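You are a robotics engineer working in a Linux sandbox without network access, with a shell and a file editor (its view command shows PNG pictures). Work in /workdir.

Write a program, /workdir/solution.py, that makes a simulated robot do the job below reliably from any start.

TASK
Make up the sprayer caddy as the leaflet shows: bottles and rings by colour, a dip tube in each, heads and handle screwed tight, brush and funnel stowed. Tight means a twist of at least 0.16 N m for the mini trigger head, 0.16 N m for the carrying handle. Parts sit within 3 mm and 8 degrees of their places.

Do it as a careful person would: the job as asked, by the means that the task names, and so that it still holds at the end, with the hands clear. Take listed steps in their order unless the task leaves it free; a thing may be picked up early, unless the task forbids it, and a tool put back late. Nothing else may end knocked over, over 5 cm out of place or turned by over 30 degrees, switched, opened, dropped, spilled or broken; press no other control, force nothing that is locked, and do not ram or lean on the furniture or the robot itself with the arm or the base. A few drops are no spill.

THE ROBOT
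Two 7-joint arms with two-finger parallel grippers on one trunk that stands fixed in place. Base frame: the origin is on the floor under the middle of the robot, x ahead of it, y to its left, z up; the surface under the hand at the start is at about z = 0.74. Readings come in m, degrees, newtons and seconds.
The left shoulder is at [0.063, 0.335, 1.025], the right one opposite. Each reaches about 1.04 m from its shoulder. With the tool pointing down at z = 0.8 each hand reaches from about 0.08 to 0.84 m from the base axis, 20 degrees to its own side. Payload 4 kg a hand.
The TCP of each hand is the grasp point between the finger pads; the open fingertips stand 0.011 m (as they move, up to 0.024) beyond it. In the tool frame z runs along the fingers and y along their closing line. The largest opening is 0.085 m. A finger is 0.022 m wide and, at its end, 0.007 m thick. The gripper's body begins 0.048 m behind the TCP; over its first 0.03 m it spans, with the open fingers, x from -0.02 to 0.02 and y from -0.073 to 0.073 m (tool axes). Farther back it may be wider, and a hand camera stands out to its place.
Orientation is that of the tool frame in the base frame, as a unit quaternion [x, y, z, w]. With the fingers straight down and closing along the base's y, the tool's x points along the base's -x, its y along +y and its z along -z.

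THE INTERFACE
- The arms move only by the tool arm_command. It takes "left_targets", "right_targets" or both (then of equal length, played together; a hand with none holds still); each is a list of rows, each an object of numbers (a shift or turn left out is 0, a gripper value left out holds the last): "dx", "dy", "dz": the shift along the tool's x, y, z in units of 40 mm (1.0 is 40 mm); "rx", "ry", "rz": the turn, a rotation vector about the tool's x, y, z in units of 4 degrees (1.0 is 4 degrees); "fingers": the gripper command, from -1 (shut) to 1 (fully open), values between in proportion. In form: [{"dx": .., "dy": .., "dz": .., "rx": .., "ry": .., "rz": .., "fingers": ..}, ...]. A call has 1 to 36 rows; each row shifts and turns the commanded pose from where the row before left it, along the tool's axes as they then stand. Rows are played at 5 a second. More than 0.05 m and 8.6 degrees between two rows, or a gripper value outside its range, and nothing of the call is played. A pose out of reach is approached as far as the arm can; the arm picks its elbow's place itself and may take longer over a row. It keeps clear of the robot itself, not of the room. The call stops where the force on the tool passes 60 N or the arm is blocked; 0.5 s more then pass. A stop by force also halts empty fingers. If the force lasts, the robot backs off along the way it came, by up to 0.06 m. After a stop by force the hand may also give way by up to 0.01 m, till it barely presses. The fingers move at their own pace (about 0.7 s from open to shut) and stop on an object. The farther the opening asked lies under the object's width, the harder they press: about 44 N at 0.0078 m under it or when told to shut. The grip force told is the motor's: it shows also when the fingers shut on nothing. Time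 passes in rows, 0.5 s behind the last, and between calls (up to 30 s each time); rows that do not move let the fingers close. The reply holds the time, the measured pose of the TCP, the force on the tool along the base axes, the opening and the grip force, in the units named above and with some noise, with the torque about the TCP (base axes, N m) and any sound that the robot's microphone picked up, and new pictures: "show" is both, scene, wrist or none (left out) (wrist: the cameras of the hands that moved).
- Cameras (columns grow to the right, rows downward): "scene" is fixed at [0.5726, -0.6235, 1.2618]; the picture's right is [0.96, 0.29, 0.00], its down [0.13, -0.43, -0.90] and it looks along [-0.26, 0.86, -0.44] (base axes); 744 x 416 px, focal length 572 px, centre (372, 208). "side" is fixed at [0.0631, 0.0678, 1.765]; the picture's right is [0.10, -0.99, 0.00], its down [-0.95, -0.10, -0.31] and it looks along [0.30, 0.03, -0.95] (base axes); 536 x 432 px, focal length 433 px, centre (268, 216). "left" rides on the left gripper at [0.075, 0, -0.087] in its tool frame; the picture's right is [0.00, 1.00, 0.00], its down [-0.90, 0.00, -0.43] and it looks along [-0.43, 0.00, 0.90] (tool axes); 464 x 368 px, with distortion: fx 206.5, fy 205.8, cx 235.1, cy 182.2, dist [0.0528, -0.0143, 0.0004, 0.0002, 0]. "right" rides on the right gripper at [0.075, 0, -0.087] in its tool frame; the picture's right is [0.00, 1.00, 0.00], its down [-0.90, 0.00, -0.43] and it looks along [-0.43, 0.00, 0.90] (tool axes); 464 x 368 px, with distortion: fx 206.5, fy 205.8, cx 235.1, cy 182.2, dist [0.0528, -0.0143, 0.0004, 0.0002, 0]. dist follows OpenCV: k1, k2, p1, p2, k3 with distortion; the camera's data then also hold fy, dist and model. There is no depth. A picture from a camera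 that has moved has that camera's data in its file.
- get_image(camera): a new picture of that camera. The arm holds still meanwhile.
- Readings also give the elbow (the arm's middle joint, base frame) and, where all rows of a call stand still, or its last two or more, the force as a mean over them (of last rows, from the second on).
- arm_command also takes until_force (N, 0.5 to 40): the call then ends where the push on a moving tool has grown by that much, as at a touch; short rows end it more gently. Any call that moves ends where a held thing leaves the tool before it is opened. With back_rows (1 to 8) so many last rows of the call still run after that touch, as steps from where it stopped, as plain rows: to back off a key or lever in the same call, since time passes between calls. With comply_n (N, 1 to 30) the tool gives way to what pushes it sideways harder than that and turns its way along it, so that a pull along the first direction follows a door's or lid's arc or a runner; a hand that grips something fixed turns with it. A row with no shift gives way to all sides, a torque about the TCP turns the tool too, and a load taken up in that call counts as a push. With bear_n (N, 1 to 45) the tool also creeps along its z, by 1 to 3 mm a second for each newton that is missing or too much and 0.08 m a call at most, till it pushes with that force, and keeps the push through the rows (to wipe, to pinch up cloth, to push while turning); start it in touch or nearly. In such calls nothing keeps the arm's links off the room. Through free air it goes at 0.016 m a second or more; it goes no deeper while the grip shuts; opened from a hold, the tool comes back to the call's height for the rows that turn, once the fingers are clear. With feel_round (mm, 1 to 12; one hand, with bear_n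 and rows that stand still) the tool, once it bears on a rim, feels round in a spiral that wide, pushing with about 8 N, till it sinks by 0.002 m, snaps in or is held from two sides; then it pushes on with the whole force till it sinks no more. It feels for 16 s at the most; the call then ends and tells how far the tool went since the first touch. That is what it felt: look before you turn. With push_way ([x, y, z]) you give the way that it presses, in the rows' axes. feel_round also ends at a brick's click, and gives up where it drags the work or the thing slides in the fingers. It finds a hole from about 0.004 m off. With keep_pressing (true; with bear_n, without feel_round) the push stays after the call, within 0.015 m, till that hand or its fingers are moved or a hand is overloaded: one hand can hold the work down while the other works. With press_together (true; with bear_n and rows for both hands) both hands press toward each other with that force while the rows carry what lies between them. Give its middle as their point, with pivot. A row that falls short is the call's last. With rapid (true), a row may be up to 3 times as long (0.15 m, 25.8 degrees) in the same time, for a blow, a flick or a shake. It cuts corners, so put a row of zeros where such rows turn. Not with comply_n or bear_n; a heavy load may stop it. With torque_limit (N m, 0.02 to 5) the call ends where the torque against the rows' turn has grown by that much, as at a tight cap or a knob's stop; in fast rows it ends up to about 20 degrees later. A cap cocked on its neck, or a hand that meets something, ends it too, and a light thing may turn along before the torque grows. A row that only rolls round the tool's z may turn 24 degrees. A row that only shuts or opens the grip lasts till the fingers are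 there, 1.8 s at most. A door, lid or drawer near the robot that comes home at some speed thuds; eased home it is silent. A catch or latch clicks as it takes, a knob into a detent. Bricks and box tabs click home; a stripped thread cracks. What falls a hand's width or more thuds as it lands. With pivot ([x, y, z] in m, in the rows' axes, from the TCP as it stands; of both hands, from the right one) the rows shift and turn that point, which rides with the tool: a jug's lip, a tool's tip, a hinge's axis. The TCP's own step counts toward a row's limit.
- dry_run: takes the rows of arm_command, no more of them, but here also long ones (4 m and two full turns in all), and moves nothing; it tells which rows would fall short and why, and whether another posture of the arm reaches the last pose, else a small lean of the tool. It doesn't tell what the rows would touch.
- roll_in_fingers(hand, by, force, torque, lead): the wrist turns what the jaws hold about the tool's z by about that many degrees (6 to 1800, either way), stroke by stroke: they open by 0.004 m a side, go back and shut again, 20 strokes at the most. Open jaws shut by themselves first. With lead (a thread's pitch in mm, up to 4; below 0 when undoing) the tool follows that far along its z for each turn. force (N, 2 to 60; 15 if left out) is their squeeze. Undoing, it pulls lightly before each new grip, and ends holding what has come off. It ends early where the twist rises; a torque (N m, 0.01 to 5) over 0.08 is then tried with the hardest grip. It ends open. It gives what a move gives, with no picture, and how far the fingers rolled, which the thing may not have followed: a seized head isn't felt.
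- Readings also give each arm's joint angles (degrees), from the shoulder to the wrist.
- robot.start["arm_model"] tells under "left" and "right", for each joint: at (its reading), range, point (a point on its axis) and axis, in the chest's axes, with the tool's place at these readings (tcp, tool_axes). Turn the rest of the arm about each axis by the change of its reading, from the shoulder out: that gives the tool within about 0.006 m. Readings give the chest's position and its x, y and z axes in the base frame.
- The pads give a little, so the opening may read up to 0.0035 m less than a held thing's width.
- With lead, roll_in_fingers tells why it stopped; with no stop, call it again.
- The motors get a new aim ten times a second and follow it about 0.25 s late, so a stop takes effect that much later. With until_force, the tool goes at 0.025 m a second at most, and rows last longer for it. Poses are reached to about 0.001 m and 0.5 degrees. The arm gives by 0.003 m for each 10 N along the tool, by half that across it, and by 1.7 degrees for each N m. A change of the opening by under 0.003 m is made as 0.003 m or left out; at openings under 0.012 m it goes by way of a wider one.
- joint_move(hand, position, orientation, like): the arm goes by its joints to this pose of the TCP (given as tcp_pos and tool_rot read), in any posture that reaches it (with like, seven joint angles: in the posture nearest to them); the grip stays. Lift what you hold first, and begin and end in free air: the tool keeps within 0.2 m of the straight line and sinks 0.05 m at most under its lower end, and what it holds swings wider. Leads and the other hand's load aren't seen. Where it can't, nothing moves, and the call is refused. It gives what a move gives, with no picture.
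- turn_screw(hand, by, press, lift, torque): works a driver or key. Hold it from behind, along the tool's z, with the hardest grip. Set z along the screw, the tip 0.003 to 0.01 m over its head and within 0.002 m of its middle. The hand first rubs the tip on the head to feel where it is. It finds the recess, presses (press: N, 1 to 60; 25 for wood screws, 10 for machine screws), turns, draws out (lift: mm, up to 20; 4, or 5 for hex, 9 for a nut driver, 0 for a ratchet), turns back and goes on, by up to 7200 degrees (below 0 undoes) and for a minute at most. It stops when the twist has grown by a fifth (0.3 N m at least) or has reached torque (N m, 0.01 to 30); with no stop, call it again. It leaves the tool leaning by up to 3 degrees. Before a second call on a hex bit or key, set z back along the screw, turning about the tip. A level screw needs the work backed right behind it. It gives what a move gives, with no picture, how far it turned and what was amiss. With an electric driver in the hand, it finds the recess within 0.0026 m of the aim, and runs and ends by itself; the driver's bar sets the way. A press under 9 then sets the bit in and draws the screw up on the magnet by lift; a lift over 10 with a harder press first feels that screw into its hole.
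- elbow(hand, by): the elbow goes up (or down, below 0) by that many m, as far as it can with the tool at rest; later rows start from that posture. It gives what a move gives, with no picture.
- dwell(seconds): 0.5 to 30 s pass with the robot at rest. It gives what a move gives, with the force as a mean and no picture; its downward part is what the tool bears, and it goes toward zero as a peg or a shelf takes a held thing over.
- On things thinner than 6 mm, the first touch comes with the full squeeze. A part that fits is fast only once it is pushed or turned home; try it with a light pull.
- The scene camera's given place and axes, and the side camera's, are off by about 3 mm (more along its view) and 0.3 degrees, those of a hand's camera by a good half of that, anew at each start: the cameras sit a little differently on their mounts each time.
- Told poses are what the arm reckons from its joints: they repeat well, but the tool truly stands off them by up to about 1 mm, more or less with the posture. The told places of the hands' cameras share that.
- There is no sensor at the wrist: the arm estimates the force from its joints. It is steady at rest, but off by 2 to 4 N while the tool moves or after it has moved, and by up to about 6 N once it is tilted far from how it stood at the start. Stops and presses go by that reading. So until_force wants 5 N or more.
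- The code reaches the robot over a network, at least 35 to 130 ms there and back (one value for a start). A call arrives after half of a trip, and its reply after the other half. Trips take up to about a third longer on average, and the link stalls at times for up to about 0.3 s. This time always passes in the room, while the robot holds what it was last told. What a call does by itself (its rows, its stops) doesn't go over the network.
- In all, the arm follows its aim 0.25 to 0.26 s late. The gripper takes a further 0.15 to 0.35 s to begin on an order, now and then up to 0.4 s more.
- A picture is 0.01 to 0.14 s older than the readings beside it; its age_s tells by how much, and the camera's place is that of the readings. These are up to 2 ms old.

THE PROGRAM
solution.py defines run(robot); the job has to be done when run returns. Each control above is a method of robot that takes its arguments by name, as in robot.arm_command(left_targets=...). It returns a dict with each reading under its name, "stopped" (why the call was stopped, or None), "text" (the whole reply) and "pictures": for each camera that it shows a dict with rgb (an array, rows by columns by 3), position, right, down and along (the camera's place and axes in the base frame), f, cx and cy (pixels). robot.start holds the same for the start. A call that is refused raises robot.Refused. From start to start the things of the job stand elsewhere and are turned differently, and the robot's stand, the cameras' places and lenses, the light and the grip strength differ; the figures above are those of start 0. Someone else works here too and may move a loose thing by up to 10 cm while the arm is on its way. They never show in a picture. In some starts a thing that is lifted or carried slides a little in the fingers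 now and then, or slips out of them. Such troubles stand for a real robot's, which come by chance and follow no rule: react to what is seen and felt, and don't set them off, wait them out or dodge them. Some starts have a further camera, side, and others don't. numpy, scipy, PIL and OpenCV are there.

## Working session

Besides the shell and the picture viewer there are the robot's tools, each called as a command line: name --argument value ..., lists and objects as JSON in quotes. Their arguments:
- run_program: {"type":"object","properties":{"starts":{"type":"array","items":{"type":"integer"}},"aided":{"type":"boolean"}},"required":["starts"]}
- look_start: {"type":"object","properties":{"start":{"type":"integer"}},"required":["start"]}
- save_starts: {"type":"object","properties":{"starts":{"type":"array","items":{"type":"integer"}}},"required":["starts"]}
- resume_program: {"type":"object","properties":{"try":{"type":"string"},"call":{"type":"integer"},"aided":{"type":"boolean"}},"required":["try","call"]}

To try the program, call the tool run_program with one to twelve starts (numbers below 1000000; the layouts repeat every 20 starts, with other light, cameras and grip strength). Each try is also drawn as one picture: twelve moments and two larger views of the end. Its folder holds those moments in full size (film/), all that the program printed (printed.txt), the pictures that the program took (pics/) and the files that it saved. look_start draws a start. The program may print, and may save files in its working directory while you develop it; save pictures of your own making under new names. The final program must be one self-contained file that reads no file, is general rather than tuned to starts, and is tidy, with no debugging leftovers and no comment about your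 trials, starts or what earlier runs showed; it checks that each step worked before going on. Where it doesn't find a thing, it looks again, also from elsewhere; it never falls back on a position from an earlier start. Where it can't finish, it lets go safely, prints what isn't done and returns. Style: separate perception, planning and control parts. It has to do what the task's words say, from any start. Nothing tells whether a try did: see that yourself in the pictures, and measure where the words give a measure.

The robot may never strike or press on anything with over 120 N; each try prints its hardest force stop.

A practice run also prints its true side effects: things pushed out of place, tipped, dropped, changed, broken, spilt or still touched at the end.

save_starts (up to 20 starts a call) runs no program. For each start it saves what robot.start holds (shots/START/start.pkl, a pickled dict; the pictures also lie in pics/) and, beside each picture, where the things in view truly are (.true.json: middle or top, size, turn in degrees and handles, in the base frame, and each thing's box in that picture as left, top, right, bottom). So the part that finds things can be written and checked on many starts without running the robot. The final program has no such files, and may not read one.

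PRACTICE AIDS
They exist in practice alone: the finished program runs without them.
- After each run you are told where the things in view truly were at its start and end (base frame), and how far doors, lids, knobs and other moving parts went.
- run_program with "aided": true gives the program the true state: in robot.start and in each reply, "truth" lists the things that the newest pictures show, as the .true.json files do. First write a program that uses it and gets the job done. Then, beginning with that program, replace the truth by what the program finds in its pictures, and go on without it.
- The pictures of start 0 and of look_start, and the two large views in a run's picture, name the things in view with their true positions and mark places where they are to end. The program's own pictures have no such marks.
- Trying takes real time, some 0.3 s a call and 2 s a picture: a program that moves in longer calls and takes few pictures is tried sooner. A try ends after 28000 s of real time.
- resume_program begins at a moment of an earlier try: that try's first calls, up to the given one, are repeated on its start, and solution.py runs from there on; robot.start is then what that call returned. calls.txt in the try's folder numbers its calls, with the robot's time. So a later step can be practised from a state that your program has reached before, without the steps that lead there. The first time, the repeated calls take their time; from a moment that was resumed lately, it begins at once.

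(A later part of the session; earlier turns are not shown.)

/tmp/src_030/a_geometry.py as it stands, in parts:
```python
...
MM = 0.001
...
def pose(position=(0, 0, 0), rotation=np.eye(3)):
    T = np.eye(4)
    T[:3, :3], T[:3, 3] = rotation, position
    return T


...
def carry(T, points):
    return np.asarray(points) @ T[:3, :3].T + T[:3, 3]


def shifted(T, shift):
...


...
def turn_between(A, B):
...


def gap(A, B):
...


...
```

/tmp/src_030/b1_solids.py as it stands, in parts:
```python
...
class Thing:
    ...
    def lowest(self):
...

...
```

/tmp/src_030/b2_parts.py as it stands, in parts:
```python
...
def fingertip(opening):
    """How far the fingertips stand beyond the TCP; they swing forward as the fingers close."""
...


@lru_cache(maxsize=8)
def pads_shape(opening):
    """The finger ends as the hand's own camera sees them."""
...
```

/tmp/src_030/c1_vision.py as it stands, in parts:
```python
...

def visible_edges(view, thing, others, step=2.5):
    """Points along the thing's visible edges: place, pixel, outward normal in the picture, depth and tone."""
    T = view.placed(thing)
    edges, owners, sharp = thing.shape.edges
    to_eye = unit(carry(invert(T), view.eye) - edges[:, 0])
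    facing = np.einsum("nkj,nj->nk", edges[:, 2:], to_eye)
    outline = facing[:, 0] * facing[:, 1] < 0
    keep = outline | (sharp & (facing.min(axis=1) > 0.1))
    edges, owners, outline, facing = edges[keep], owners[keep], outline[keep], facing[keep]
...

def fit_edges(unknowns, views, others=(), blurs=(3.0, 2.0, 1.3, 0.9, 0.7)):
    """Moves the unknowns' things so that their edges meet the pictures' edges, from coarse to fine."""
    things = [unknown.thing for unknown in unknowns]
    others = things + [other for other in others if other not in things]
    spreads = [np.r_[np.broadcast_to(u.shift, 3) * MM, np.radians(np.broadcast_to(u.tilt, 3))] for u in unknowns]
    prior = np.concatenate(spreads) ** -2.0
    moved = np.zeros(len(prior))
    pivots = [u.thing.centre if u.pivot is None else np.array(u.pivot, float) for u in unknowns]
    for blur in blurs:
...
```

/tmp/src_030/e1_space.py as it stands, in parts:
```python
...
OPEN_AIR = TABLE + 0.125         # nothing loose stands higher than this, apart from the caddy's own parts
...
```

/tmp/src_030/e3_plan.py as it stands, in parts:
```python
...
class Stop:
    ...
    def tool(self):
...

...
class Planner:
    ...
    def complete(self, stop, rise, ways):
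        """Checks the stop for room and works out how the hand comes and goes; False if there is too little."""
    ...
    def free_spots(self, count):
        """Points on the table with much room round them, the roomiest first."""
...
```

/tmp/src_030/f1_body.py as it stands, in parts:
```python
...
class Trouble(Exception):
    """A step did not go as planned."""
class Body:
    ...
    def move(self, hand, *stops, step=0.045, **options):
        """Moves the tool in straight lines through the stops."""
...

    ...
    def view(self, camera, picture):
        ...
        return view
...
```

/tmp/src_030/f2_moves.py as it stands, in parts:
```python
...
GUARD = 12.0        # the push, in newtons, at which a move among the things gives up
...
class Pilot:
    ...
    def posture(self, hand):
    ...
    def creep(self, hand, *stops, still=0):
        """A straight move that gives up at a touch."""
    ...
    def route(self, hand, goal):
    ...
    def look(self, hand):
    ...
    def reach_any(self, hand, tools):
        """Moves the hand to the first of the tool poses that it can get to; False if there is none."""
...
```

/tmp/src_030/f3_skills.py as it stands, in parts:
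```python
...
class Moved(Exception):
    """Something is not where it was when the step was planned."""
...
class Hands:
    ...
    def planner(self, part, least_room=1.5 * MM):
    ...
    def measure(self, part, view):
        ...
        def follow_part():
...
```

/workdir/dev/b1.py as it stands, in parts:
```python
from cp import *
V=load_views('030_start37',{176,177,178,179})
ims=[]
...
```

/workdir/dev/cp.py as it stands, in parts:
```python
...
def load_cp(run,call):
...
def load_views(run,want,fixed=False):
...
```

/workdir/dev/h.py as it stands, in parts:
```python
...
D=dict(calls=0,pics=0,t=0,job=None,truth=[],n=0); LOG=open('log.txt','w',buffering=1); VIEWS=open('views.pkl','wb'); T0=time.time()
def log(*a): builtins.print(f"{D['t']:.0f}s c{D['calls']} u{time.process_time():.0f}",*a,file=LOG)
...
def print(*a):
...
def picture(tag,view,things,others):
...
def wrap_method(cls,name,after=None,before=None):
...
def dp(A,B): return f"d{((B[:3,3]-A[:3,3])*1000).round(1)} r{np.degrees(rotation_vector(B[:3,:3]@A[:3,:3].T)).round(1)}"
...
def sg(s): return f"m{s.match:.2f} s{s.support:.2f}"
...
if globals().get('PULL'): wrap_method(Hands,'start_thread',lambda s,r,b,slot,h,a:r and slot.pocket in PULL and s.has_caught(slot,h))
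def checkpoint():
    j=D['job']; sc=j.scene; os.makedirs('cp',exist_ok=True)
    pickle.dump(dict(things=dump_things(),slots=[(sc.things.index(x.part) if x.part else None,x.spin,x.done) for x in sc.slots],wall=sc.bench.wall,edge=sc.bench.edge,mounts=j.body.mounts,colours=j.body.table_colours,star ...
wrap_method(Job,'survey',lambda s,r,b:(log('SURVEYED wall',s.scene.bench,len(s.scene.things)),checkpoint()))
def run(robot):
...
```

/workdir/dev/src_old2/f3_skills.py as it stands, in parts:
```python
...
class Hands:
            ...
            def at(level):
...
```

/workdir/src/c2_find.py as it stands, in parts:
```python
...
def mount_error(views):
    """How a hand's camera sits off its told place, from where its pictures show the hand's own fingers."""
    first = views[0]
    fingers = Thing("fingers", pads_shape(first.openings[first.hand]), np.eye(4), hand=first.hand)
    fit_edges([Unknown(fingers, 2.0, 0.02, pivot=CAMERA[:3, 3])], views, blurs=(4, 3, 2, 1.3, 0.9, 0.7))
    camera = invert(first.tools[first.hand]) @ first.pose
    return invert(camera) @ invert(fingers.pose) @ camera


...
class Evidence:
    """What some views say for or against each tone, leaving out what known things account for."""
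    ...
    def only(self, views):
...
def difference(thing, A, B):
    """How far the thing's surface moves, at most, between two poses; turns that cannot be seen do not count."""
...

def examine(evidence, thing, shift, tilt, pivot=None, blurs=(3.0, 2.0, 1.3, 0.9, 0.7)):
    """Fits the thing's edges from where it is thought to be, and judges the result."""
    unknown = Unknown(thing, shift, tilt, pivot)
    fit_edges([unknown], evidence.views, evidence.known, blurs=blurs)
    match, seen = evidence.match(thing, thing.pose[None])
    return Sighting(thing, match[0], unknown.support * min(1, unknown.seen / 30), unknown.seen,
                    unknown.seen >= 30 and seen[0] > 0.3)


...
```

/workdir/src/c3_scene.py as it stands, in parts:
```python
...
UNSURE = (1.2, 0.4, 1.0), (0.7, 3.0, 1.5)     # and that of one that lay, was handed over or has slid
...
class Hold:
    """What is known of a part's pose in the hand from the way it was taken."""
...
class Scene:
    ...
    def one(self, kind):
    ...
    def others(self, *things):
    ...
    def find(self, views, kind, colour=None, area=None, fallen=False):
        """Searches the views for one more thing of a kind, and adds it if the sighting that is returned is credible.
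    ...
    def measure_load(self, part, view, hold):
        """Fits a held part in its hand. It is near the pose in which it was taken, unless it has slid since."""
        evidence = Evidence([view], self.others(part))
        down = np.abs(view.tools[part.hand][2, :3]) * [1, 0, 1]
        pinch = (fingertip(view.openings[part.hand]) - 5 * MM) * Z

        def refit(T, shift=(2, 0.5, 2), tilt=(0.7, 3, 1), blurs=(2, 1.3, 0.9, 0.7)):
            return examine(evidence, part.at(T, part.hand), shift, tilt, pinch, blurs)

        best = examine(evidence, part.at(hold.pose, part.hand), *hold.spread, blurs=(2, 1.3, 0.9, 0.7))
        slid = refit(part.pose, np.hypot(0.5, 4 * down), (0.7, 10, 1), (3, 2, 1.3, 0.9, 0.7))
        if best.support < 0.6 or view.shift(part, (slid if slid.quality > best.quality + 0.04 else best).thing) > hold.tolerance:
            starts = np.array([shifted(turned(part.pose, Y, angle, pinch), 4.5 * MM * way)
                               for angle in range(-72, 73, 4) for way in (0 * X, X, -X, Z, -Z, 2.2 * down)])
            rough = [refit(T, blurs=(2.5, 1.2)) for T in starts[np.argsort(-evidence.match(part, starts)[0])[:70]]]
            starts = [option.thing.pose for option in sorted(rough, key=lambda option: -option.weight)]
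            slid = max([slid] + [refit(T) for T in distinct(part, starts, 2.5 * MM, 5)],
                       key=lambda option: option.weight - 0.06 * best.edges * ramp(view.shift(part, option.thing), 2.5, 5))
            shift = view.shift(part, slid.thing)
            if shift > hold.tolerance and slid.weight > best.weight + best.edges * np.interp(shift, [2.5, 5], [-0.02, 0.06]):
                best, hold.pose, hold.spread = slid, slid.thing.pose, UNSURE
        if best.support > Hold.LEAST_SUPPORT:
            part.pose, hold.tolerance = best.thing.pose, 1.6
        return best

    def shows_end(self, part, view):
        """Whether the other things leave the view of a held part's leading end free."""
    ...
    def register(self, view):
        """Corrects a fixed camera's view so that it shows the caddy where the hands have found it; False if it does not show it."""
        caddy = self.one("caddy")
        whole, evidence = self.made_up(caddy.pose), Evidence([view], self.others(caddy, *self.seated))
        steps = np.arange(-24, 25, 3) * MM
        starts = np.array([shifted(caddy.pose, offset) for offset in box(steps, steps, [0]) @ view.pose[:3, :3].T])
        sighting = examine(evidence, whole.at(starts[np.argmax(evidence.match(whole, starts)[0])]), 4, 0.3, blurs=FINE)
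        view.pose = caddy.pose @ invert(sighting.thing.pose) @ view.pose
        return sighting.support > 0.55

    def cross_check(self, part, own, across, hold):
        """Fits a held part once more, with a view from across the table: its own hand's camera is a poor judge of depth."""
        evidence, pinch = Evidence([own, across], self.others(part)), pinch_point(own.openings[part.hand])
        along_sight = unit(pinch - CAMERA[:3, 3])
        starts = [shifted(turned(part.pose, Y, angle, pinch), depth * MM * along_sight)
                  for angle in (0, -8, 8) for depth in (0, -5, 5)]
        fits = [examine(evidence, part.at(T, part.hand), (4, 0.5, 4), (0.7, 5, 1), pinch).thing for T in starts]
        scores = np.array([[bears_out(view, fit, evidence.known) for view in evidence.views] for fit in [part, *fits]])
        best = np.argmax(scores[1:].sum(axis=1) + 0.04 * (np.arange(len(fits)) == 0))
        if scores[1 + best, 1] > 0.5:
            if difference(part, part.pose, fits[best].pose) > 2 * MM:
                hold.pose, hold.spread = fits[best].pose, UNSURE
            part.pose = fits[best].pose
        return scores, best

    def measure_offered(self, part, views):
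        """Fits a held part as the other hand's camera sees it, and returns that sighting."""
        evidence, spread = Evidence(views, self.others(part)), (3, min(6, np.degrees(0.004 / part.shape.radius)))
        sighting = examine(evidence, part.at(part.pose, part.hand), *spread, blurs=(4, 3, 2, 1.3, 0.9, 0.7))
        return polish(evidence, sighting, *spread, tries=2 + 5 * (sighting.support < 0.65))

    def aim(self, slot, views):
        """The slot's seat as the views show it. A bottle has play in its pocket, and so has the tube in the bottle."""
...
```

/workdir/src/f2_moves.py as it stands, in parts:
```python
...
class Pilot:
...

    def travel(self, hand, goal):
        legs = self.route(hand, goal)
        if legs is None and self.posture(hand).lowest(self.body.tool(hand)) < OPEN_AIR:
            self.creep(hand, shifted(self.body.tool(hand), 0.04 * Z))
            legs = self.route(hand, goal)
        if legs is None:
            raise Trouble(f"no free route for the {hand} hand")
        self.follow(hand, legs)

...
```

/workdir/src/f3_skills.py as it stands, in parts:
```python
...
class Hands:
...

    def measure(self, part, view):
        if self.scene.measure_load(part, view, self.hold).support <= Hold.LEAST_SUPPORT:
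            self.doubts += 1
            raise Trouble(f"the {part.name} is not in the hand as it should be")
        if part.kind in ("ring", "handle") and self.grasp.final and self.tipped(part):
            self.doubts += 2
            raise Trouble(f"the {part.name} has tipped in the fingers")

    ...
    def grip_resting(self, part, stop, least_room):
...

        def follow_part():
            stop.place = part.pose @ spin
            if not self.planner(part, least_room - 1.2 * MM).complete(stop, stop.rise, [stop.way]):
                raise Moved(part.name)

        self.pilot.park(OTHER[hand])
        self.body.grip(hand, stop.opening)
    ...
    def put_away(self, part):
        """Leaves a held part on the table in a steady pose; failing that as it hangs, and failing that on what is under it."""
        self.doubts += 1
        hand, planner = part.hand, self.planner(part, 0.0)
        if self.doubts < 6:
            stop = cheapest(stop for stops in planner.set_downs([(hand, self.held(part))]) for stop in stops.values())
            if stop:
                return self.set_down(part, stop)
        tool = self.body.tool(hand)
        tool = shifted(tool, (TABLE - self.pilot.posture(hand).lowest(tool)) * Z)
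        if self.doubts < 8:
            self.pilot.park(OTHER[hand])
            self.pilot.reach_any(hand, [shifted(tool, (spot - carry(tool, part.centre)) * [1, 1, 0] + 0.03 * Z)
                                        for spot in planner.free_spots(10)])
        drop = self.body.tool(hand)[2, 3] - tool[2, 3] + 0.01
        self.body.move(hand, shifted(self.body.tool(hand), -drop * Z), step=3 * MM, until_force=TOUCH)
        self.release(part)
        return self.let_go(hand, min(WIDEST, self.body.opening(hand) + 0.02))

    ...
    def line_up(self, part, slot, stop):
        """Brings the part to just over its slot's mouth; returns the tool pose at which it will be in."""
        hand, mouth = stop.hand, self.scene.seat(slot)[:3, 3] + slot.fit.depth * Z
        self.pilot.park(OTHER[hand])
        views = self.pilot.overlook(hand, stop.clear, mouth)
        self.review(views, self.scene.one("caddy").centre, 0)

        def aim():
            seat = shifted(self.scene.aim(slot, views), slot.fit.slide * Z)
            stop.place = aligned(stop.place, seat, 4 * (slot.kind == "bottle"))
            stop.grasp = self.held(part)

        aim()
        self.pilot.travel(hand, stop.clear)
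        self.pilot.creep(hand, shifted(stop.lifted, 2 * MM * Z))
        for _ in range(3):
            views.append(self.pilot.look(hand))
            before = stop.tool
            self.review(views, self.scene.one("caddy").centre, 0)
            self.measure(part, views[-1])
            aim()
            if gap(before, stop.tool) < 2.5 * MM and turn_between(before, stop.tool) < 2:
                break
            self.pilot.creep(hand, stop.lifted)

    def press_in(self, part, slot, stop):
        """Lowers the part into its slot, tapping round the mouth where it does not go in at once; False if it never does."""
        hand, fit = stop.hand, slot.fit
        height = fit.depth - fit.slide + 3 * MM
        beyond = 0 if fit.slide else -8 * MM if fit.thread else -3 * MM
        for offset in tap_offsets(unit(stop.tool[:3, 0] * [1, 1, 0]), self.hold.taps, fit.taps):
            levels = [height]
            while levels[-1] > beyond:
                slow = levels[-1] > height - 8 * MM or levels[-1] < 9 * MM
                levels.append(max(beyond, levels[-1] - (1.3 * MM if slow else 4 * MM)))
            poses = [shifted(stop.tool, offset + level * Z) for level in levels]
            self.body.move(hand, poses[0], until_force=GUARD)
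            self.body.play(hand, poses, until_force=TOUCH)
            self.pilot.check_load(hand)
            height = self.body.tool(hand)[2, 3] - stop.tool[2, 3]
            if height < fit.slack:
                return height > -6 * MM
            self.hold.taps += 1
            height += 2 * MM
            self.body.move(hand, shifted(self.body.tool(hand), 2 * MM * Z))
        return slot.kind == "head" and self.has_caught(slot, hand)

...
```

```bash
cd /workdir && python3 - <<'EOF'
def sub(f,a,b):
    s=open(f).read(); assert s.count(a)==1,(f,a,s.count(a)); open(f,'w').write(s.replace(a,b))
s=open('src/c3_scene.py').read()
i,j=s.index('    def cross_check'),s.index('    def measure_offered')
s=s[:i]+'''    def cross_check(self, part, own, across, hold):
        """Fits a held part once more, with a view from across the table: its own hand's camera is a poor judge of depth."""
        evidence, pinch = Evidence([own, across], self.others(part)), pinch_point(own.openings[part.hand])
        found = examine(evidence, part.at(part.pose, part.hand), (4, 0.5, 4), (0.7, 5, 1), pinch).thing.pose
        is_sound = examine(evidence.only([across]), part.at(found, part.hand), 0.01, 0.01, blurs=FINE[-1:]).support > 0.6
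        if is_sound:
            if difference(part, part.pose, found) > 2 * MM:
                hold.pose, hold.spread = found, UNSURE
            part.pose = found
        return is_sound

'''+s[j:]
s=s.replace('''        pinch = (fingertip(view.openings[part.hand]) - 5 * MM) * Z
''','''        pinch = pinch_point(view.openings[part.hand])
''')
s=s.replace('blurs=(2, 1.3, 0.9, 0.7)','blurs=FINE').replace('blurs=(4, 3, 2, 1.3, 0.9, 0.7)','blurs=COARSE').replace('(0.7, 10, 1), (3, 2, 1.3, 0.9, 0.7))','(0.7, 10, 1), MEDIUM)')
open('src/c3_scene.py','w').write(s)
sub('src/c1_vision.py','def fit_edges(unknowns, views, others=(), blurs=(3.0, 2.0, 1.3, 0.9, 0.7)):','def fit_edges(unknowns, views, others=(), blurs=MEDIUM):')
sub('src/c1_vision.py','''def visible_edges(view''','''FINE = (2.0, 1.3, 0.9, 0.7)     # how far, in pixels, edges are looked for in the rounds of a fit
MEDIUM = (3.0, *FINE)
COARSE = (4.0, *MEDIUM)


def visible_edges(view''')
sub('src/c2_find.py','blurs=(4, 3, 2, 1.3, 0.9, 0.7))','blurs=COARSE)')
sub('src/c2_find.py','blurs=(3.0, 2.0, 1.3, 0.9, 0.7)):','blurs=MEDIUM):')
sub('src/b2_parts.py','''@lru_cache(maxsize=8)
def pads_shape''','''def pinch_point(opening):
    """The point about which a held part turns when it slides in the fingers."""
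    return (fingertip(opening) - 5 * MM) * Z


@lru_cache(maxsize=8)
def pads_shape''')
f='src/f3_skills.py'
sub(f,'''    def measure(self, part, view):
        if self.scene.measure_load(part, view, self.hold).support <= Hold.LEAST_SUPPORT:
            self.doubts += 1
            raise Trouble(f"the {part.name} is not in the hand as it should be")
''','''    def measure(self, part, view, across=None):
        if self.scene.measure_load(part, view, self.hold).support <= Hold.LEAST_SUPPORT:
            self.doubts += 1
            raise Trouble(f"the {part.name} is not in the hand as it should be")
        if across and self.scene.register(across):
            self.scene.cross_check(part, view, across, self.hold)
''')
sub(f,'''            self.measure(part, views[-1])
            aim()''','''            showing = [view for view in views if self.scene.shows_end(part, view)]
            self.measure(part, (showing or views)[-1], self.body.look("scene"))
            aim()''')
sub(f,'''        def follow_part():
            stop.place = part.pose @ spin
            if not self.planner(part, least_room - 1.2 * MM).complete(stop, stop.rise, [stop.way]):
                raise Moved(part.name)
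''','''        def follow_part():
            planned, stop.place = stop.place, part.pose @ spin
            if (difference(part, planned, stop.place) > 0.02
                    or not self.planner(part, least_room - 1.2 * MM).complete(stop, stop.rise, [stop.way])):
                raise Moved(part.name)
''')
sub(f,'''            self.body.move(hand, poses[0], until_force=GUARD)
''','''            self.body.move(hand, poses[0], until_force=GUARD)
            if gap(self.body.tool(hand), poses[0]) > 5 * MM or turn_between(self.body.tool(hand), poses[0]) > 3:
                return False
''')
sub(f,'''            self.pilot.reach_any(hand, [shifted(tool, (spot - carry(tool, part.centre)) * [1, 1, 0] + 0.03 * Z)
                                        for spot in planner.free_spots(10)])
''','''            tools = [shifted(tool, (spot - carry(tool, part.centre)) * [1, 1, 0] + 0.03 * Z) for spot in planner.free_spots(10)]
            if not self.pilot.reach_any(hand, tools):
                self.pilot.rise(hand)
                raise Trouble(f"no place to leave the {part.name}")
''')
f='src/f2_moves.py'
sub(f,'''    def travel(self, hand, goal):
        legs = self.route(hand, goal)
        if legs is None and self.posture(hand).lowest(self.body.tool(hand)) < OPEN_AIR:
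            self.creep(hand, shifted(self.body.tool(hand), 0.04 * Z))
            legs = self.route(hand, goal)
''','''    def rise(self, hand):
        """Lifts a hand that is down among the things by a little; False if it is above them already."""
        is_low = self.posture(hand).lowest(self.body.tool(hand)) < OPEN_AIR
        if is_low:
            self.creep(hand, shifted(self.body.tool(hand), 0.04 * Z))
        return is_low

    def travel(self, hand, goal):
        legs = self.route(hand, goal)
        if legs is None and self.rise(hand):
            legs = self.route(hand, goal)
''')
s=open('dev/h.py').read()
s=s.replace("def checkpoint():","""wrap_method(Scene,'register',lambda s,r,b,v:log(' register',r,sg(D['last']),((v.pose[:3,3]-b[:3,3])*1000).round(1)),lambda s,v:v.pose.copy())
wrap_method(Scene,'cross_check',lambda s,r,b,t,o,a,h:log(' cross',t.name,r,sg(D['last']),D['last'].edges,dp(a.tools[t.hand]@b,a.tools[t.hand]@D['last'].thing.pose),f'v{o.index} v{a.index}',picture('cross '+sg(D['last']),a,[D['last'].thing],s.others(t))),lambda s,t,*a:t.pose.copy())
def checkpoint():""")
open('dev/h.py','w').write(s)
EOF
echo "RESUME=None; MAXT=30; ONLY=lambda x: True" > dev/cfg.py; grep -n "OPEN_AIR =" src/*.py
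cat > dev/t60.py <<'EOF'
from cp import *
import re
L=[l for l in open('/workdir/runs/030_start37/log.txt') if 'search handle' in l or 'SURVEYED' in l]; print(*L[:2])
V=load_views('030_start37',set(range(1,9)))
cp=int(sorted(glob.glob('/workdir/runs/030_start37/cp/*'),key=lambda f:int(f.split('/')[-1][:-4]))[0].split('/')[-1][:-4]); j=load_cp('030_start37',cp)
for v in V.values(): v.pose=v.pose@j.body.mounts[v.hand]
old=j.scene.one('handle'); j.scene.things=[t for t in j.scene.things if t.kind in('caddy','leaflet','rack','board','bottle','ring')]
s=j.scene.find(list(V.values()),'handle'); print(s.support,s.match,old.pose[:3,2],s.thing.pose[:3,2],s.thing.centre)
EOF
python3 dev/t60.py
```

```text
src/e1_space.py:10:OPEN_AIR = TABLE + 0.125         # nothing loose stands higher than this, apart from the caddy's own parts
40s c28 u12 search handle m0.70 s0.60 True [0.798  0.392  0.7523] tilt 92  ov13
 62s c40 u25 SURVEYED wall Bench(wall=0.4880000000000001, edge=0.32800000000000007) 24

0.8910239629228998 0.5777575897087478 [ 0.996  0.084 -0.041] [-0.998 -0.051 -0.02 ] [0.799 0.392 0.753]
```

```bash
cd /workdir && grep -h PRINT runs/029*/log.txt runs/030*/log.txt | cut -d' ' -f5- | sed -E 's/(green|red|blue|yellow) //g; s/(left|right) hand/hand/' | sort | uniq -c | sort -rn; awk '{t=$1+0} t>=1290 && t<=1312' runs/030_start35/log.txt | cut -c1-330 | grep -v "\. off"
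```

```text
     33 Trouble: no free route for the hand.
     17 Trouble: the head at the pocket does not go in.
     17 The caddy is made up.
      6 Trouble: the hand does not see the handle where it is held out.
      6 Trouble: no way to take and fit the head at the pocket.
      6 Not where it was: head.
      4 Trouble: the hand did not get hold of the funnel.
      2 Trouble: the ring has tipped in the fingers.
      2 Trouble: the ring at the pocket does not go in.
      2 Trouble: the head slipped out of the hand.
      2 Not where it was: handle.
      1 Trouble: the ring slipped out of the hand.
      1 Trouble: the head at the pocket does not sit as it should.
      1 Trouble: the hand was held up on its way.
      1 Trouble: the hand lost its grip.
      1 Trouble: the hand did not get hold of the head.
      1 Trouble: the funnel does not go in.
      1 Trouble: the brush does not go in.
      1 Trouble: row 1 steps farther than a row can; nothing moved.
      1 Not where it was: ring.
      1 Not where it was: brush.
      1 Not done: head at the pocket.
      1 Not done: handle.
1291s c775 u78    . arm_c l 1  [0.66   0.3994 0.7715] F [-2.0, -0.3, -0.6] Mz -0.08 w 0.0153 21.4 q [  -3   67    0   46    6   81 -150]
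1293s c776 u78    . arm_c l 5 {'until_force': 12.0} [0.6611 0.3997 0.8073] F [-1.6, 0.6, -2.2] Mz 0.04 w 0.0153 21.4 q [  -3   64    1   44    6   85 -150]
1294s c777 u78    . arm_c l 2  [0.6611 0.3997 0.807 ] F [-1.6, 0.3, -1.8] Mz 0.04 w 0.0153 20.9 q [  -3   64    1   44    6   85 -150]
1294s c778 u79  load handle m0.46 s0.91 d[-4.1 -0.4 16.5] r[-0.1  6.6 -0. ] [-97.6  -0.4   0. ]  v140 SLID px13.5 ov147
1294s c778 u79 HANDOVER handle right [0.4907 0.0912 0.9486] 0.25
1297s c779 u79    . arm_c l 6  [0.6401 0.3785 0.9553] F [-1.4, 0.3, -1.3] Mz -0.15 w 0.0153 21.1 q [  -2   54    0   39    6  101 -150]
1297s c779 u79 REFUSED joint_move it found no way there; nothing moved
1304s c781 u79    . arm_c l 36  [0.5568 0.1323 0.9765] F [0.3, -0.1, 1.2] Mz -0.08 w 0.0153 21.0 q [-15  50 -46  64   0  82 -23] the left upper arm leant on something, up to 65 N stopped in row 32 (left hand): the arm was blocked (upper arm on something outside); the commanded pose is now the measured one
1304s c781 u79 PRINT Trouble: the left hand was held up on its way.
1305s c782 u79    . arm_c l 2  [0.5567 0.1323 0.9764] F [0.4, -0.2, 1.3] Mz -0.09 w 0.0153 21.1 q [-15  50 -46  64   0  82 -23]
1306s c783 u79    . arm_c r 2  [ 0.5603 -0.3447  1.42  ] F [0.3, -2.1, 0.2] Mz 0.21 w 0.0415 0.0 q [-16   1 -13  56  -2  74   2]
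1306s c783 u79 HANDOVER handle right [0.4907 0.0912 0.9486] 0.18
```

```bash
cd /workdir && for r in 030_start34 030_start35 029_start24 029_start29; do echo == $r; grep -E "funnel" runs/$r/log.txt | cut -c1-175; grep -B4 "get hold of the funnel" runs/$r/log.txt | grep "arm_c" | cut -c1-150; done
```

```text
== 030_start34
62s c40 u15 search funnel m0.40 s0.78 True [ 0.3841 -0.1509  0.7723] tilt 0  ov14
391s c236 u40  recheck funnel True m-0.66 s0.00 d[0. 0. 0.] r[0. 0. 0.]  v53 
788s c465 u57  recheck funnel True m-0.84 s0.00 d[0. 0. 0.] r[0. 0. 0.]  v94 
2035s c1256 u91 TAKE funnel right tilt 0 w5 at [ 0.3646 -0.1531  0.8207] cost 0.30 open 0.019 rise 0.016 0.0015
2044s c1261 u92  recheck funnel True m0.18 s0.96 d[-0.  -0.9  0.8] r[ 0.  -0.  -1.3]  v184 ov192
2049s c1264 u92  recheck funnel True m-0.31 s0.51 d[0. 0. 0.] r[0. 0. 0.]  v185 ov193
2058s c1269 u92 PRINT Trouble: the right hand did not get hold of the funnel.
2071s c1281 u93  recheck funnel False m-0.83 s0.17 d[0. 0. 0.] r[0. 0. 0.]  v188 ov194
2080s c1291 u94 search funnel m0.66 s0.84 True [ 0.3241 -0.1153  0.7725] tilt 178  ov195
2080s c1291 u94 HUNT funnel None 0
2080s c1291 u95 TAKE funnel left tilt 46 w9 at [ 0.3245 -0.105   0.8036] cost 0.38 open 0.023 rise 0.016 0.0015
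2094s c1296 u96  recheck funnel True m-0.50 s0.00 d[0. 0. 0.] r[0. 0. 0.]  v192 ov196
2100s c1300 u96  recheck funnel True m0.62 s0.91 d[ 2.4 -2.  -0.2] r[1.  1.4 0.9]  v193 ov197
2108s c1306 u96  load funnel m0.44 s0.91 d[ 0.5  0.3 -0.9] r[-0.2 -0.6  0.4] [-6.9  0.3  5.4]  v194  px1.0 ov198
2108s c1306 u97 HANDOVER funnel right [0.5093 0.0328 1.0044] 0.27
2124s c1314 u98  offered funnel m0.07 s0.82 d[ 0.5 -1.1  1.5] r[1.1 1.7 1.6] v196 ov199
2142s c1322 u98  load funnel m-0.01 s0.76 d[-1.  -0.7  0.7] r[-0.6 -0.8 -0.2] [-1.  19.  81.1]  v197  px1.9 ov200
2142s c1322 u98 FIT funnel right tilt 1 w5 at [0.4727 0.1117 0.8373] cost 0.32 open 0.019 rise 0.025
2157s c1331 u99  load funnel m0.02 s0.75 d[ 0.1 -0.3 -0.4] r[-1.3 -0.1  0. ] [ 0.1 19.4 80. ]  v199  px0.5 ov202
2162s c1333 u99  in: funnel True calls 2 d[0.3 0.1 0.2] r[-0.1 -0.1  0.2] seat [0.4883 0.1048 0.756 ]
2168s c1338 u99  inspect funnel True m0.14 s0.76 d[ 0.  -0.9  0.2] r[-0.1 -0.4 -0.3]  v200 ov204
2168s c1338 u99 DONE funnel
2053s c1266 u92    . arm_c r 9 {'until_force': 7.0} [ 0.3646 -0.1536  0.8212] F [0.3, 0.3, -0.2] Mz 0.22 w 0.0188 0.2 q [  32   27    3  122   -3   31
2054s c1267 u92    . arm_c r 1  [ 0.3646 -0.1536  0.8214] F [0.1, 0.4, -0.3] Mz 0.22 w 0.0 27.6 q [  32   27    3  122   -3   31 -112]
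2055s c1268 u92    . arm_c r 1  [ 0.3646 -0.1536  0.8214] F [0.2, 0.4, -0.5] Mz 0.22 w 0.0188 0.1 q [  32   27    3  122   -3   31 -112]
2058s c1269 u92    . arm_c r 5 {'until_force': 12.0} [ 0.3651 -0.1536  0.8667] F [0.2, 0.3, 0.5] Mz 0.0 w 0.0188 0.1 q [  31   21    2  119   -1   40 
== 030_start35
66s c40 u17 search funnel m0.45 s0.82 True [ 0.429  -0.2078  0.7793] tilt 0  ov14
1462s c856 u84 TAKE funnel right tilt 0 w5 at [ 0.4094 -0.2067  0.8277] cost 0.30 open 0.019 rise 0.032 0.0015
1470s c862 u85  recheck funnel True m0.36 s0.95 d[-1.7 -0.2  0.9] r[-0.  -0.  -0.7]  v148 ov154
1475s c865 u85  recheck funnel True m0.42 s0.89 d[ 0.  -0.  -0.2] r[-0.  -0.  -1.7]  v149 ov155
1483s c871 u86  load funnel m0.25 s0.76 d[-0.4  0.1 -0.5] r[ 2.7 -0.2 -0.2] [ -0.2 -19.6  80. ]  v150 SLID px3.6 ov156
1483s c871 u89 SETDOWN funnel right tilt 72 w5 at [0.5027 0.3278 0.7687] cost 1.55 open 0.019 rise 0.015
1506s c879 u90  load funnel m0.14 s0.64 d[ 0.9 -0.4  0.3] r[-0.6  0.1 -0.4] [  0.7 -20.   80.3]  v152 SLID px1.9 ov157
1515s c883 u91 TAKE funnel right tilt 72 w5 at [0.5059 0.3262 0.7736] cost 0.91 open 0.019 rise 0.016 0.0015
1520s c887 u91  recheck funnel True m-0.08 s0.00 d[0. 0. 0.] r[0. 0. 0.]  v153 ov158
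1528s c890 u91  recheck funnel True m0.38 s0.61 d[0. 0. 0.] r[0. 0. 0.]  v154 ov159
1536s c895 u91 PRINT Trouble: the right hand did not get hold of the funnel.
1558s c909 u92  recheck funnel True m0.49 s0.82 d[-0.6 15.1  1.6] r[ 6.7  3.3 13. ]  v157 ov160
1558s c909 u93 TAKE funnel left tilt 28 w44 at [0.5226 0.3492 0.7769] cost 0.32 open 0.058 rise 0.016 0.0015
1564s c913 u93  recheck funnel True m-0.50 s0.00 d[0. 0. 0.] r[0. 0. 0.]  v158 ov161
1571s c916 u94  recheck funnel True m0.43 s0.76 d[-0.2  0.5  0.8] r[ 0.5 -0.6 -0.6]  v159 ov162
1579s c922 u94  load funnel m0.46 s0.92 d[0.8 0.9 1.8] r[-0.   0.2  1.5] [67.4  0.9 16.9]  v160  px3.1 ov163
1579s c922 u96 HANDOVER funnel right [0.4591 0.0823 0.9575] 0.16
1595s c931 u96  offered funnel m0.48 s0.78 d[1.1 5.3 2.3] r[-1.  -4.7  2.3] v162 ov164
1609s c939 u96  load funnel m0.03 s0.79 d[ 0.1  1.8 -0.4] r[-1.7 -0.  -0. ] [ 0.1 21.5 80. ]  v163  px1.1 ov165
1609s c939 u97 FIT funnel right tilt 2 w5 at [0.3946 0.119  0.8366] cost 0.43 open 0.019 rise 0.025
1630s c951 u98  load funnel m-0.05 s0.67 d[-3.5  0.1  0. ] r[-0.9 -4.2 -0.1] [-3.5 19.8 80.4]  v165 SLID px2.4 ov167
1633s c954 u99  load funnel m-0.07 s0.75 d[ 6.3 -0.1 -1.1] r[-0.2  5.2 -0.3] [ 2.8 19.7 79.3]  v166 SLID px2.5 ov169
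1636s c957 u100  load funnel m-0.16 s0.67 d[-8.1  0.9  0.2] r[-1.  -7.7 -0.8] [-5.3 20.6 79.5]  v167 SLID px3.4 ov171
1663s c979 u100  in: funnel False calls 21 d[ 0.6 -0.1 19.5] r[-0.   0.2 -0.1] seat [0.4117 0.1091 0.756 ]
1666s c980 u100 PRINT Trouble: the funnel does not go in.
1668s c982 u100 FIT funnel right tilt 7 w5 at [0.3939 0.1064 0.8363] cost 0.61 open 0.019 rise 0.025
1682s c993 u102  load funnel m0.04 s0.81 d[ 6.5  0.2 -0.1] r[0.2 6.3 0. ] [ 1.3 20.9 79.4]  v169 SLID px2.9 ov174
1685s c996 u102  load funnel m-0.08 s0.80 d[ 0.2 -0.6  0. ] r[ 0.3  0.2 -0.4] [ 1.4 20.3 79.4]  v170  px0.5 ov176
1690s c998 u102  in: funnel True calls 2 d[-0.5  0.4  0.1] r[-0.1  0.1 -0.1] seat [0.4116 0.1096 0.756 ]
1695s c1003 u102  inspect funnel True m0.37 s0.86 d[0.2 0.5 0.2] r[-0.1  0.3 -0.1]  v171 ov178
1695s c1003 u102 DONE funnel
1531s c892 u91    . arm_c r 9 {'until_force': 7.0} [0.5067 0.3256 0.7734] F [0.5, -0.7, 0.8] Mz 0.11 w 0.0187 0.1 q [  78   74   16   81  127   44 -15
1532s c893 u91    . arm_c r 1  [0.5068 0.3265 0.7736] F [1.0, -0.8, 0.1] Mz 0.19 w 0.0 20.1 q [  78   74   16   81  126   44 -154]
1533s c894 u91    . arm_c r 1  [0.5067 0.3265 0.7736] F [1.0, -0.8, 0.1] Mz 0.18 w 0.0187 0.2 q [  78   74   16   81  126   44 -154]
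1536s c895 u91    . arm_c r 5 {'until_force': 12.0} [0.4696 0.3057 0.7878] F [1.6, -0.2, 0.7] Mz 0.16 w 0.0187 0.0 q [  82   70   15   89  127   47 -1
== 029_start24
60s c40 u17 search funnel m0.44 s0.73 True [ 0.4655 -0.1008  0.7808] tilt 4  ov14
1366s c799 u82 TAKE funnel left tilt 4 w5 at [ 0.4764 -0.1163  0.8295] cost 0.33 open 0.019 rise 0.032 0.0015
1374s c805 u82  recheck funnel True m0.37 s0.93 d[0. 0. 0.] r[0. 0. 0.]  v136 ov156
1377s c809 u83  recheck funnel True m0.43 s0.87 d[-7.4 -4.9 -0.4] r[-2.7  3.9  0.6]  v137 ov157
1379s c812 u83  recheck funnel True m0.49 s0.72 d[ 1.4  4.8 -0.5] r[ 4.5 -1.3 -0.3]  v138 ov158
1381s c815 u83  recheck funnel True m0.60 s0.62 d[ 4.1 16.9  0.1] r[16.  -4.2 -0.7]  v139 ov159
1389s c819 u83 PRINT Trouble: the left hand did not get hold of the funnel.
1405s c832 u84  recheck funnel True m0.49 s0.77 d[  3.3 -19.3  -0. ] r[-20.    0.5  -1.9]  v142 ov160
1405s c832 u85 TAKE funnel left tilt 5 w5 at [ 0.4765 -0.0879  0.8292] cost 0.30 open 0.019 rise 0.032 0.0015
1417s c837 u85  recheck funnel True m0.32 s0.94 d[0. 0. 0.] r[0. 0. 0.]  v143 ov161
1422s c840 u85  recheck funnel True m0.45 s0.86 d[-7.3 -2.1  0.1] r[-1.   5.2 -2.1]  v144 ov162
1427s c845 u86  recheck funnel True m0.41 s0.83 d[ 0.6  0.8 -0.5] r[ 0.6 -0.6  0.3]  v145 ov163
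1435s c851 u86  load funnel m0.05 s0.77 d[-1.6 -0.3 -0.3] r[-1.1 -2.2 -0.3] [-1.4 19.4 80.1]  v146  px1.9 ov164
1435s c851 u86 FIT funnel left tilt 3 w5 at [0.6358 0.1643 0.8366] cost 0.50 open 0.019 rise 0.025
1453s c862 u86  load funnel m0.07 s0.69 d[-1.1 -0.5 -0.3] r[-1.  -2.2  0.2] [-0.8 19.2 80.1]  v148  px0.8 ov166
1458s c864 u86  in: funnel True calls 2 d[0.1 1.2 0.1] r[-0.1 -0.   0. ] seat [0.6187 0.1686 0.756 ]
1463s c869 u86  inspect funnel True m0.39 s0.76 d[-0.3  0.4  0.5] r[-0.  -0.1  0.1]  v149 ov168
1463s c869 u86 DONE funnel
1386s c817 u83    . arm_c l 10 {'until_force': 7.0} [ 0.471  -0.1293  0.8353] F [1.6, -0.4, 3.5] Mz 0.08 w 0.0187 0.2 q [56 64  3 42 12 88 80] stopped
1386s c818 u83    . arm_c l 1  [ 0.471  -0.1292  0.8354] F [1.7, -0.6, 3.0] Mz 0.08 w 0.0187 0.0 q [56 64  3 42 12 88 80]
1389s c819 u83    . arm_c l 5 {'until_force': 12.0} [ 0.4669 -0.143   0.8778] F [0.8, 1.5, 1.0] Mz -0.04 w 0.0187 0.1 q [57 64  3 34 12 96 81]
== 029_start29
63s c40 u18 search funnel m0.26 s0.71 True [ 0.3198 -0.1864  0.7715] tilt 0  ov14
1739s c1044 u88 TAKE funnel right tilt 0 w5 at [ 0.3395 -0.1861  0.8204] cost 0.35 open 0.019 rise 0.016 0.0015
1748s c1050 u88  recheck funnel True m0.35 s0.91 d[ 0.5 -1.   0.3] r[ 0.   0.  -1.2]  v154 ov171
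1753s c1053 u88  recheck funnel True m-0.24 s0.51 d[0. 0. 0.] r[0. 0. 0.]  v155 ov172
1762s c1058 u88 PRINT Trouble: the right hand did not get hold of the funnel.
1775s c1070 u89  recheck funnel False m-0.93 s0.13 d[0. 0. 0.] r[0. 0. 0.]  v158 ov173
1785s c1080 u89 search funnel m0.55 s0.85 True [ 0.2626 -0.1231  0.754 ] tilt 73  ov174
1785s c1080 u89 HUNT funnel None 0
1785s c1080 u92 TAKE funnel right tilt 19 w44 at [ 0.277  -0.1479  0.7777] cost 0.28 open 0.058 rise 0.016 0.0015
1793s c1084 u92  recheck funnel True m0.49 s0.89 d[0. 0. 0.] r[0. 0. 0.]  v162 ov175
1798s c1087 u92  recheck funnel True m0.57 s0.81 d[ 0.1 -1.6 -0.7] r[ 0.9 -3.6  1.1]  v163 ov176
1807s c1093 u92  load funnel m0.34 s0.79 d[ 0.  -0.7 -0.3] r[-0.   0.5  0.1] [-65.4  -0.7  14.2]  v164  px1.1 ov177
1807s c1093 u94 HANDOVER funnel left [ 0.415  -0.1026  1.0117] 0.26
1825s c1101 u94  offered funnel m0.10 s0.72 d[1.8 1.8 1.4] r[-4.   0.  -1.1] v166 ov178
1839s c1109 u95  load funnel m-0.12 s0.71 d[0.5 2.9 1. ] r[-0.7  0.8 -0.1] [  0.5 -16.8  81.4]  v167 SLID px3.6 ov179
1839s c1109 u95 FIT funnel left tilt 1 w5 at [0.3981 0.0983 0.8372] cost 0.49 open 0.019 rise 0.025
1862s c1120 u96  load funnel m0.08 s0.80 d[ 0.4 -0.3 -0.7] r[-0.7  0.1 -0.3] [  1.  -17.1  80.7]  v169  px1.4 ov181
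1867s c1122 u96  in: funnel True calls 2 d[ 0.2  0.3 -0.3] r[-0.1  0.2 -0. ] seat [0.4143 0.104  0.756 ]
1872s c1127 u96  inspect funnel True m0.33 s0.89 d[ 0.4 -0.4  1.3] r[-0.1 -0.4  0.4]  v170 ov183
1872s c1127 u96 DONE funnel
1757s c1055 u88    . arm_c r 9 {'until_force': 7.0} [ 0.3393 -0.1875  0.8207] F [1.1, -1.1, 3.8] Mz 0.23 w 0.0184 0.1 q [  29   24    3  129   -3   28
1758s c1056 u88    . arm_c r 1  [ 0.34   -0.1876  0.8204] F [0.5, -1.2, 3.4] Mz 0.2 w 0.0 18.2 q [  29   24    3  129   -3   27 -115]
1759s c1057 u88    . arm_c r 1  [ 0.34   -0.1876  0.8204] F [0.5, -1.2, 3.4] Mz 0.2 w 0.0188 0.0 q [  29   24    3  129   -3   27 -115]
1762s c1058 u88    . arm_c r 5 {'until_force': 12.0} [ 0.3404 -0.188   0.8656] F [0.2, 0.2, -0.4] Mz -0.1 w 0.0188 0.1 q [  30   17    4  126   -2   3
```

```bash
cd /workdir && grep -c "REFUSED joint" runs/0{26,27,28,29,30}*/log.txt | grep -v ":0"; grep -h -o -E "the (left|right) [a-z ]+ (leant|struck|hit|touched)[^;]{0,80}" runs/0{26,27,28,29,30}*/log.txt | sort | uniq -c; grep -l "leant" runs/*/log.txt; cat runs/030_start35/printed.txt | head -20; ls runs/030_start35; python3 - <<'EOF'
import cv2,numpy as np
fs=['030_start34/ov/192','030_start34/ov/193','030_start34/ov/194','030_start34/ov/195','029_start29/ov/171','029_start29/ov/172','029_start29/ov/173','029_start29/ov/174','029_start24/ov/156','029_start24/ov/157','029_start24/ov/158','029_start24/ov/159','030_start35/ov/156','030_start35/ov/157','030_start35/ov/159','030_start35/ov/160']
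im=[cv2.imread(f'/workdir/runs/{f}.jpg') for f in fs]; cv2.imwrite('/workdir/v/m.png',np.vstack([np.hstack(im[k:k+4]) for k in range(0,16,4)]))
EOF
```

```text
runs/026_start10/log.txt:2
runs/026_start11/log.txt:4
runs/026_start12/log.txt:1
runs/026_start13/log.txt:2
runs/026_start14/log.txt:1
runs/026_start16/log.txt:1
runs/026_start17/log.txt:1
runs/029_start24/log.txt:1
runs/029_start25/log.txt:2
runs/029_start26/log.txt:1
runs/029_start27/log.txt:1
runs/029_start29/log.txt:1
runs/030_start23/log.txt:1
runs/030_start32/log.txt:1
runs/030_start33/log.txt:1
runs/030_start34/log.txt:1
runs/030_start35/log.txt:2
runs/030_start37/log.txt:2
      1 the left upper arm leant on something, up to 65 N stopped in row 32 (left hand): the arm was blocked (up
runs/030_start35/log.txt
314s Not where it was: yellow ring.
1304s Trouble: the left hand was held up on its way.
1536s Trouble: the right hand did not get hold of the funnel.
1666s Trouble: the funnel does not go in.
1760s The caddy is made up. 
sim 1760 cpu 107 real 3235 calls 1048 mem 167
calls.txt
cp
film
film.png
log.txt
ov
pics
printed.txt
solution.py
views.pklgrep: runs/028*/log.txt: No such file or directory
grep: runs/028*/log.txt: No such file or directory
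```

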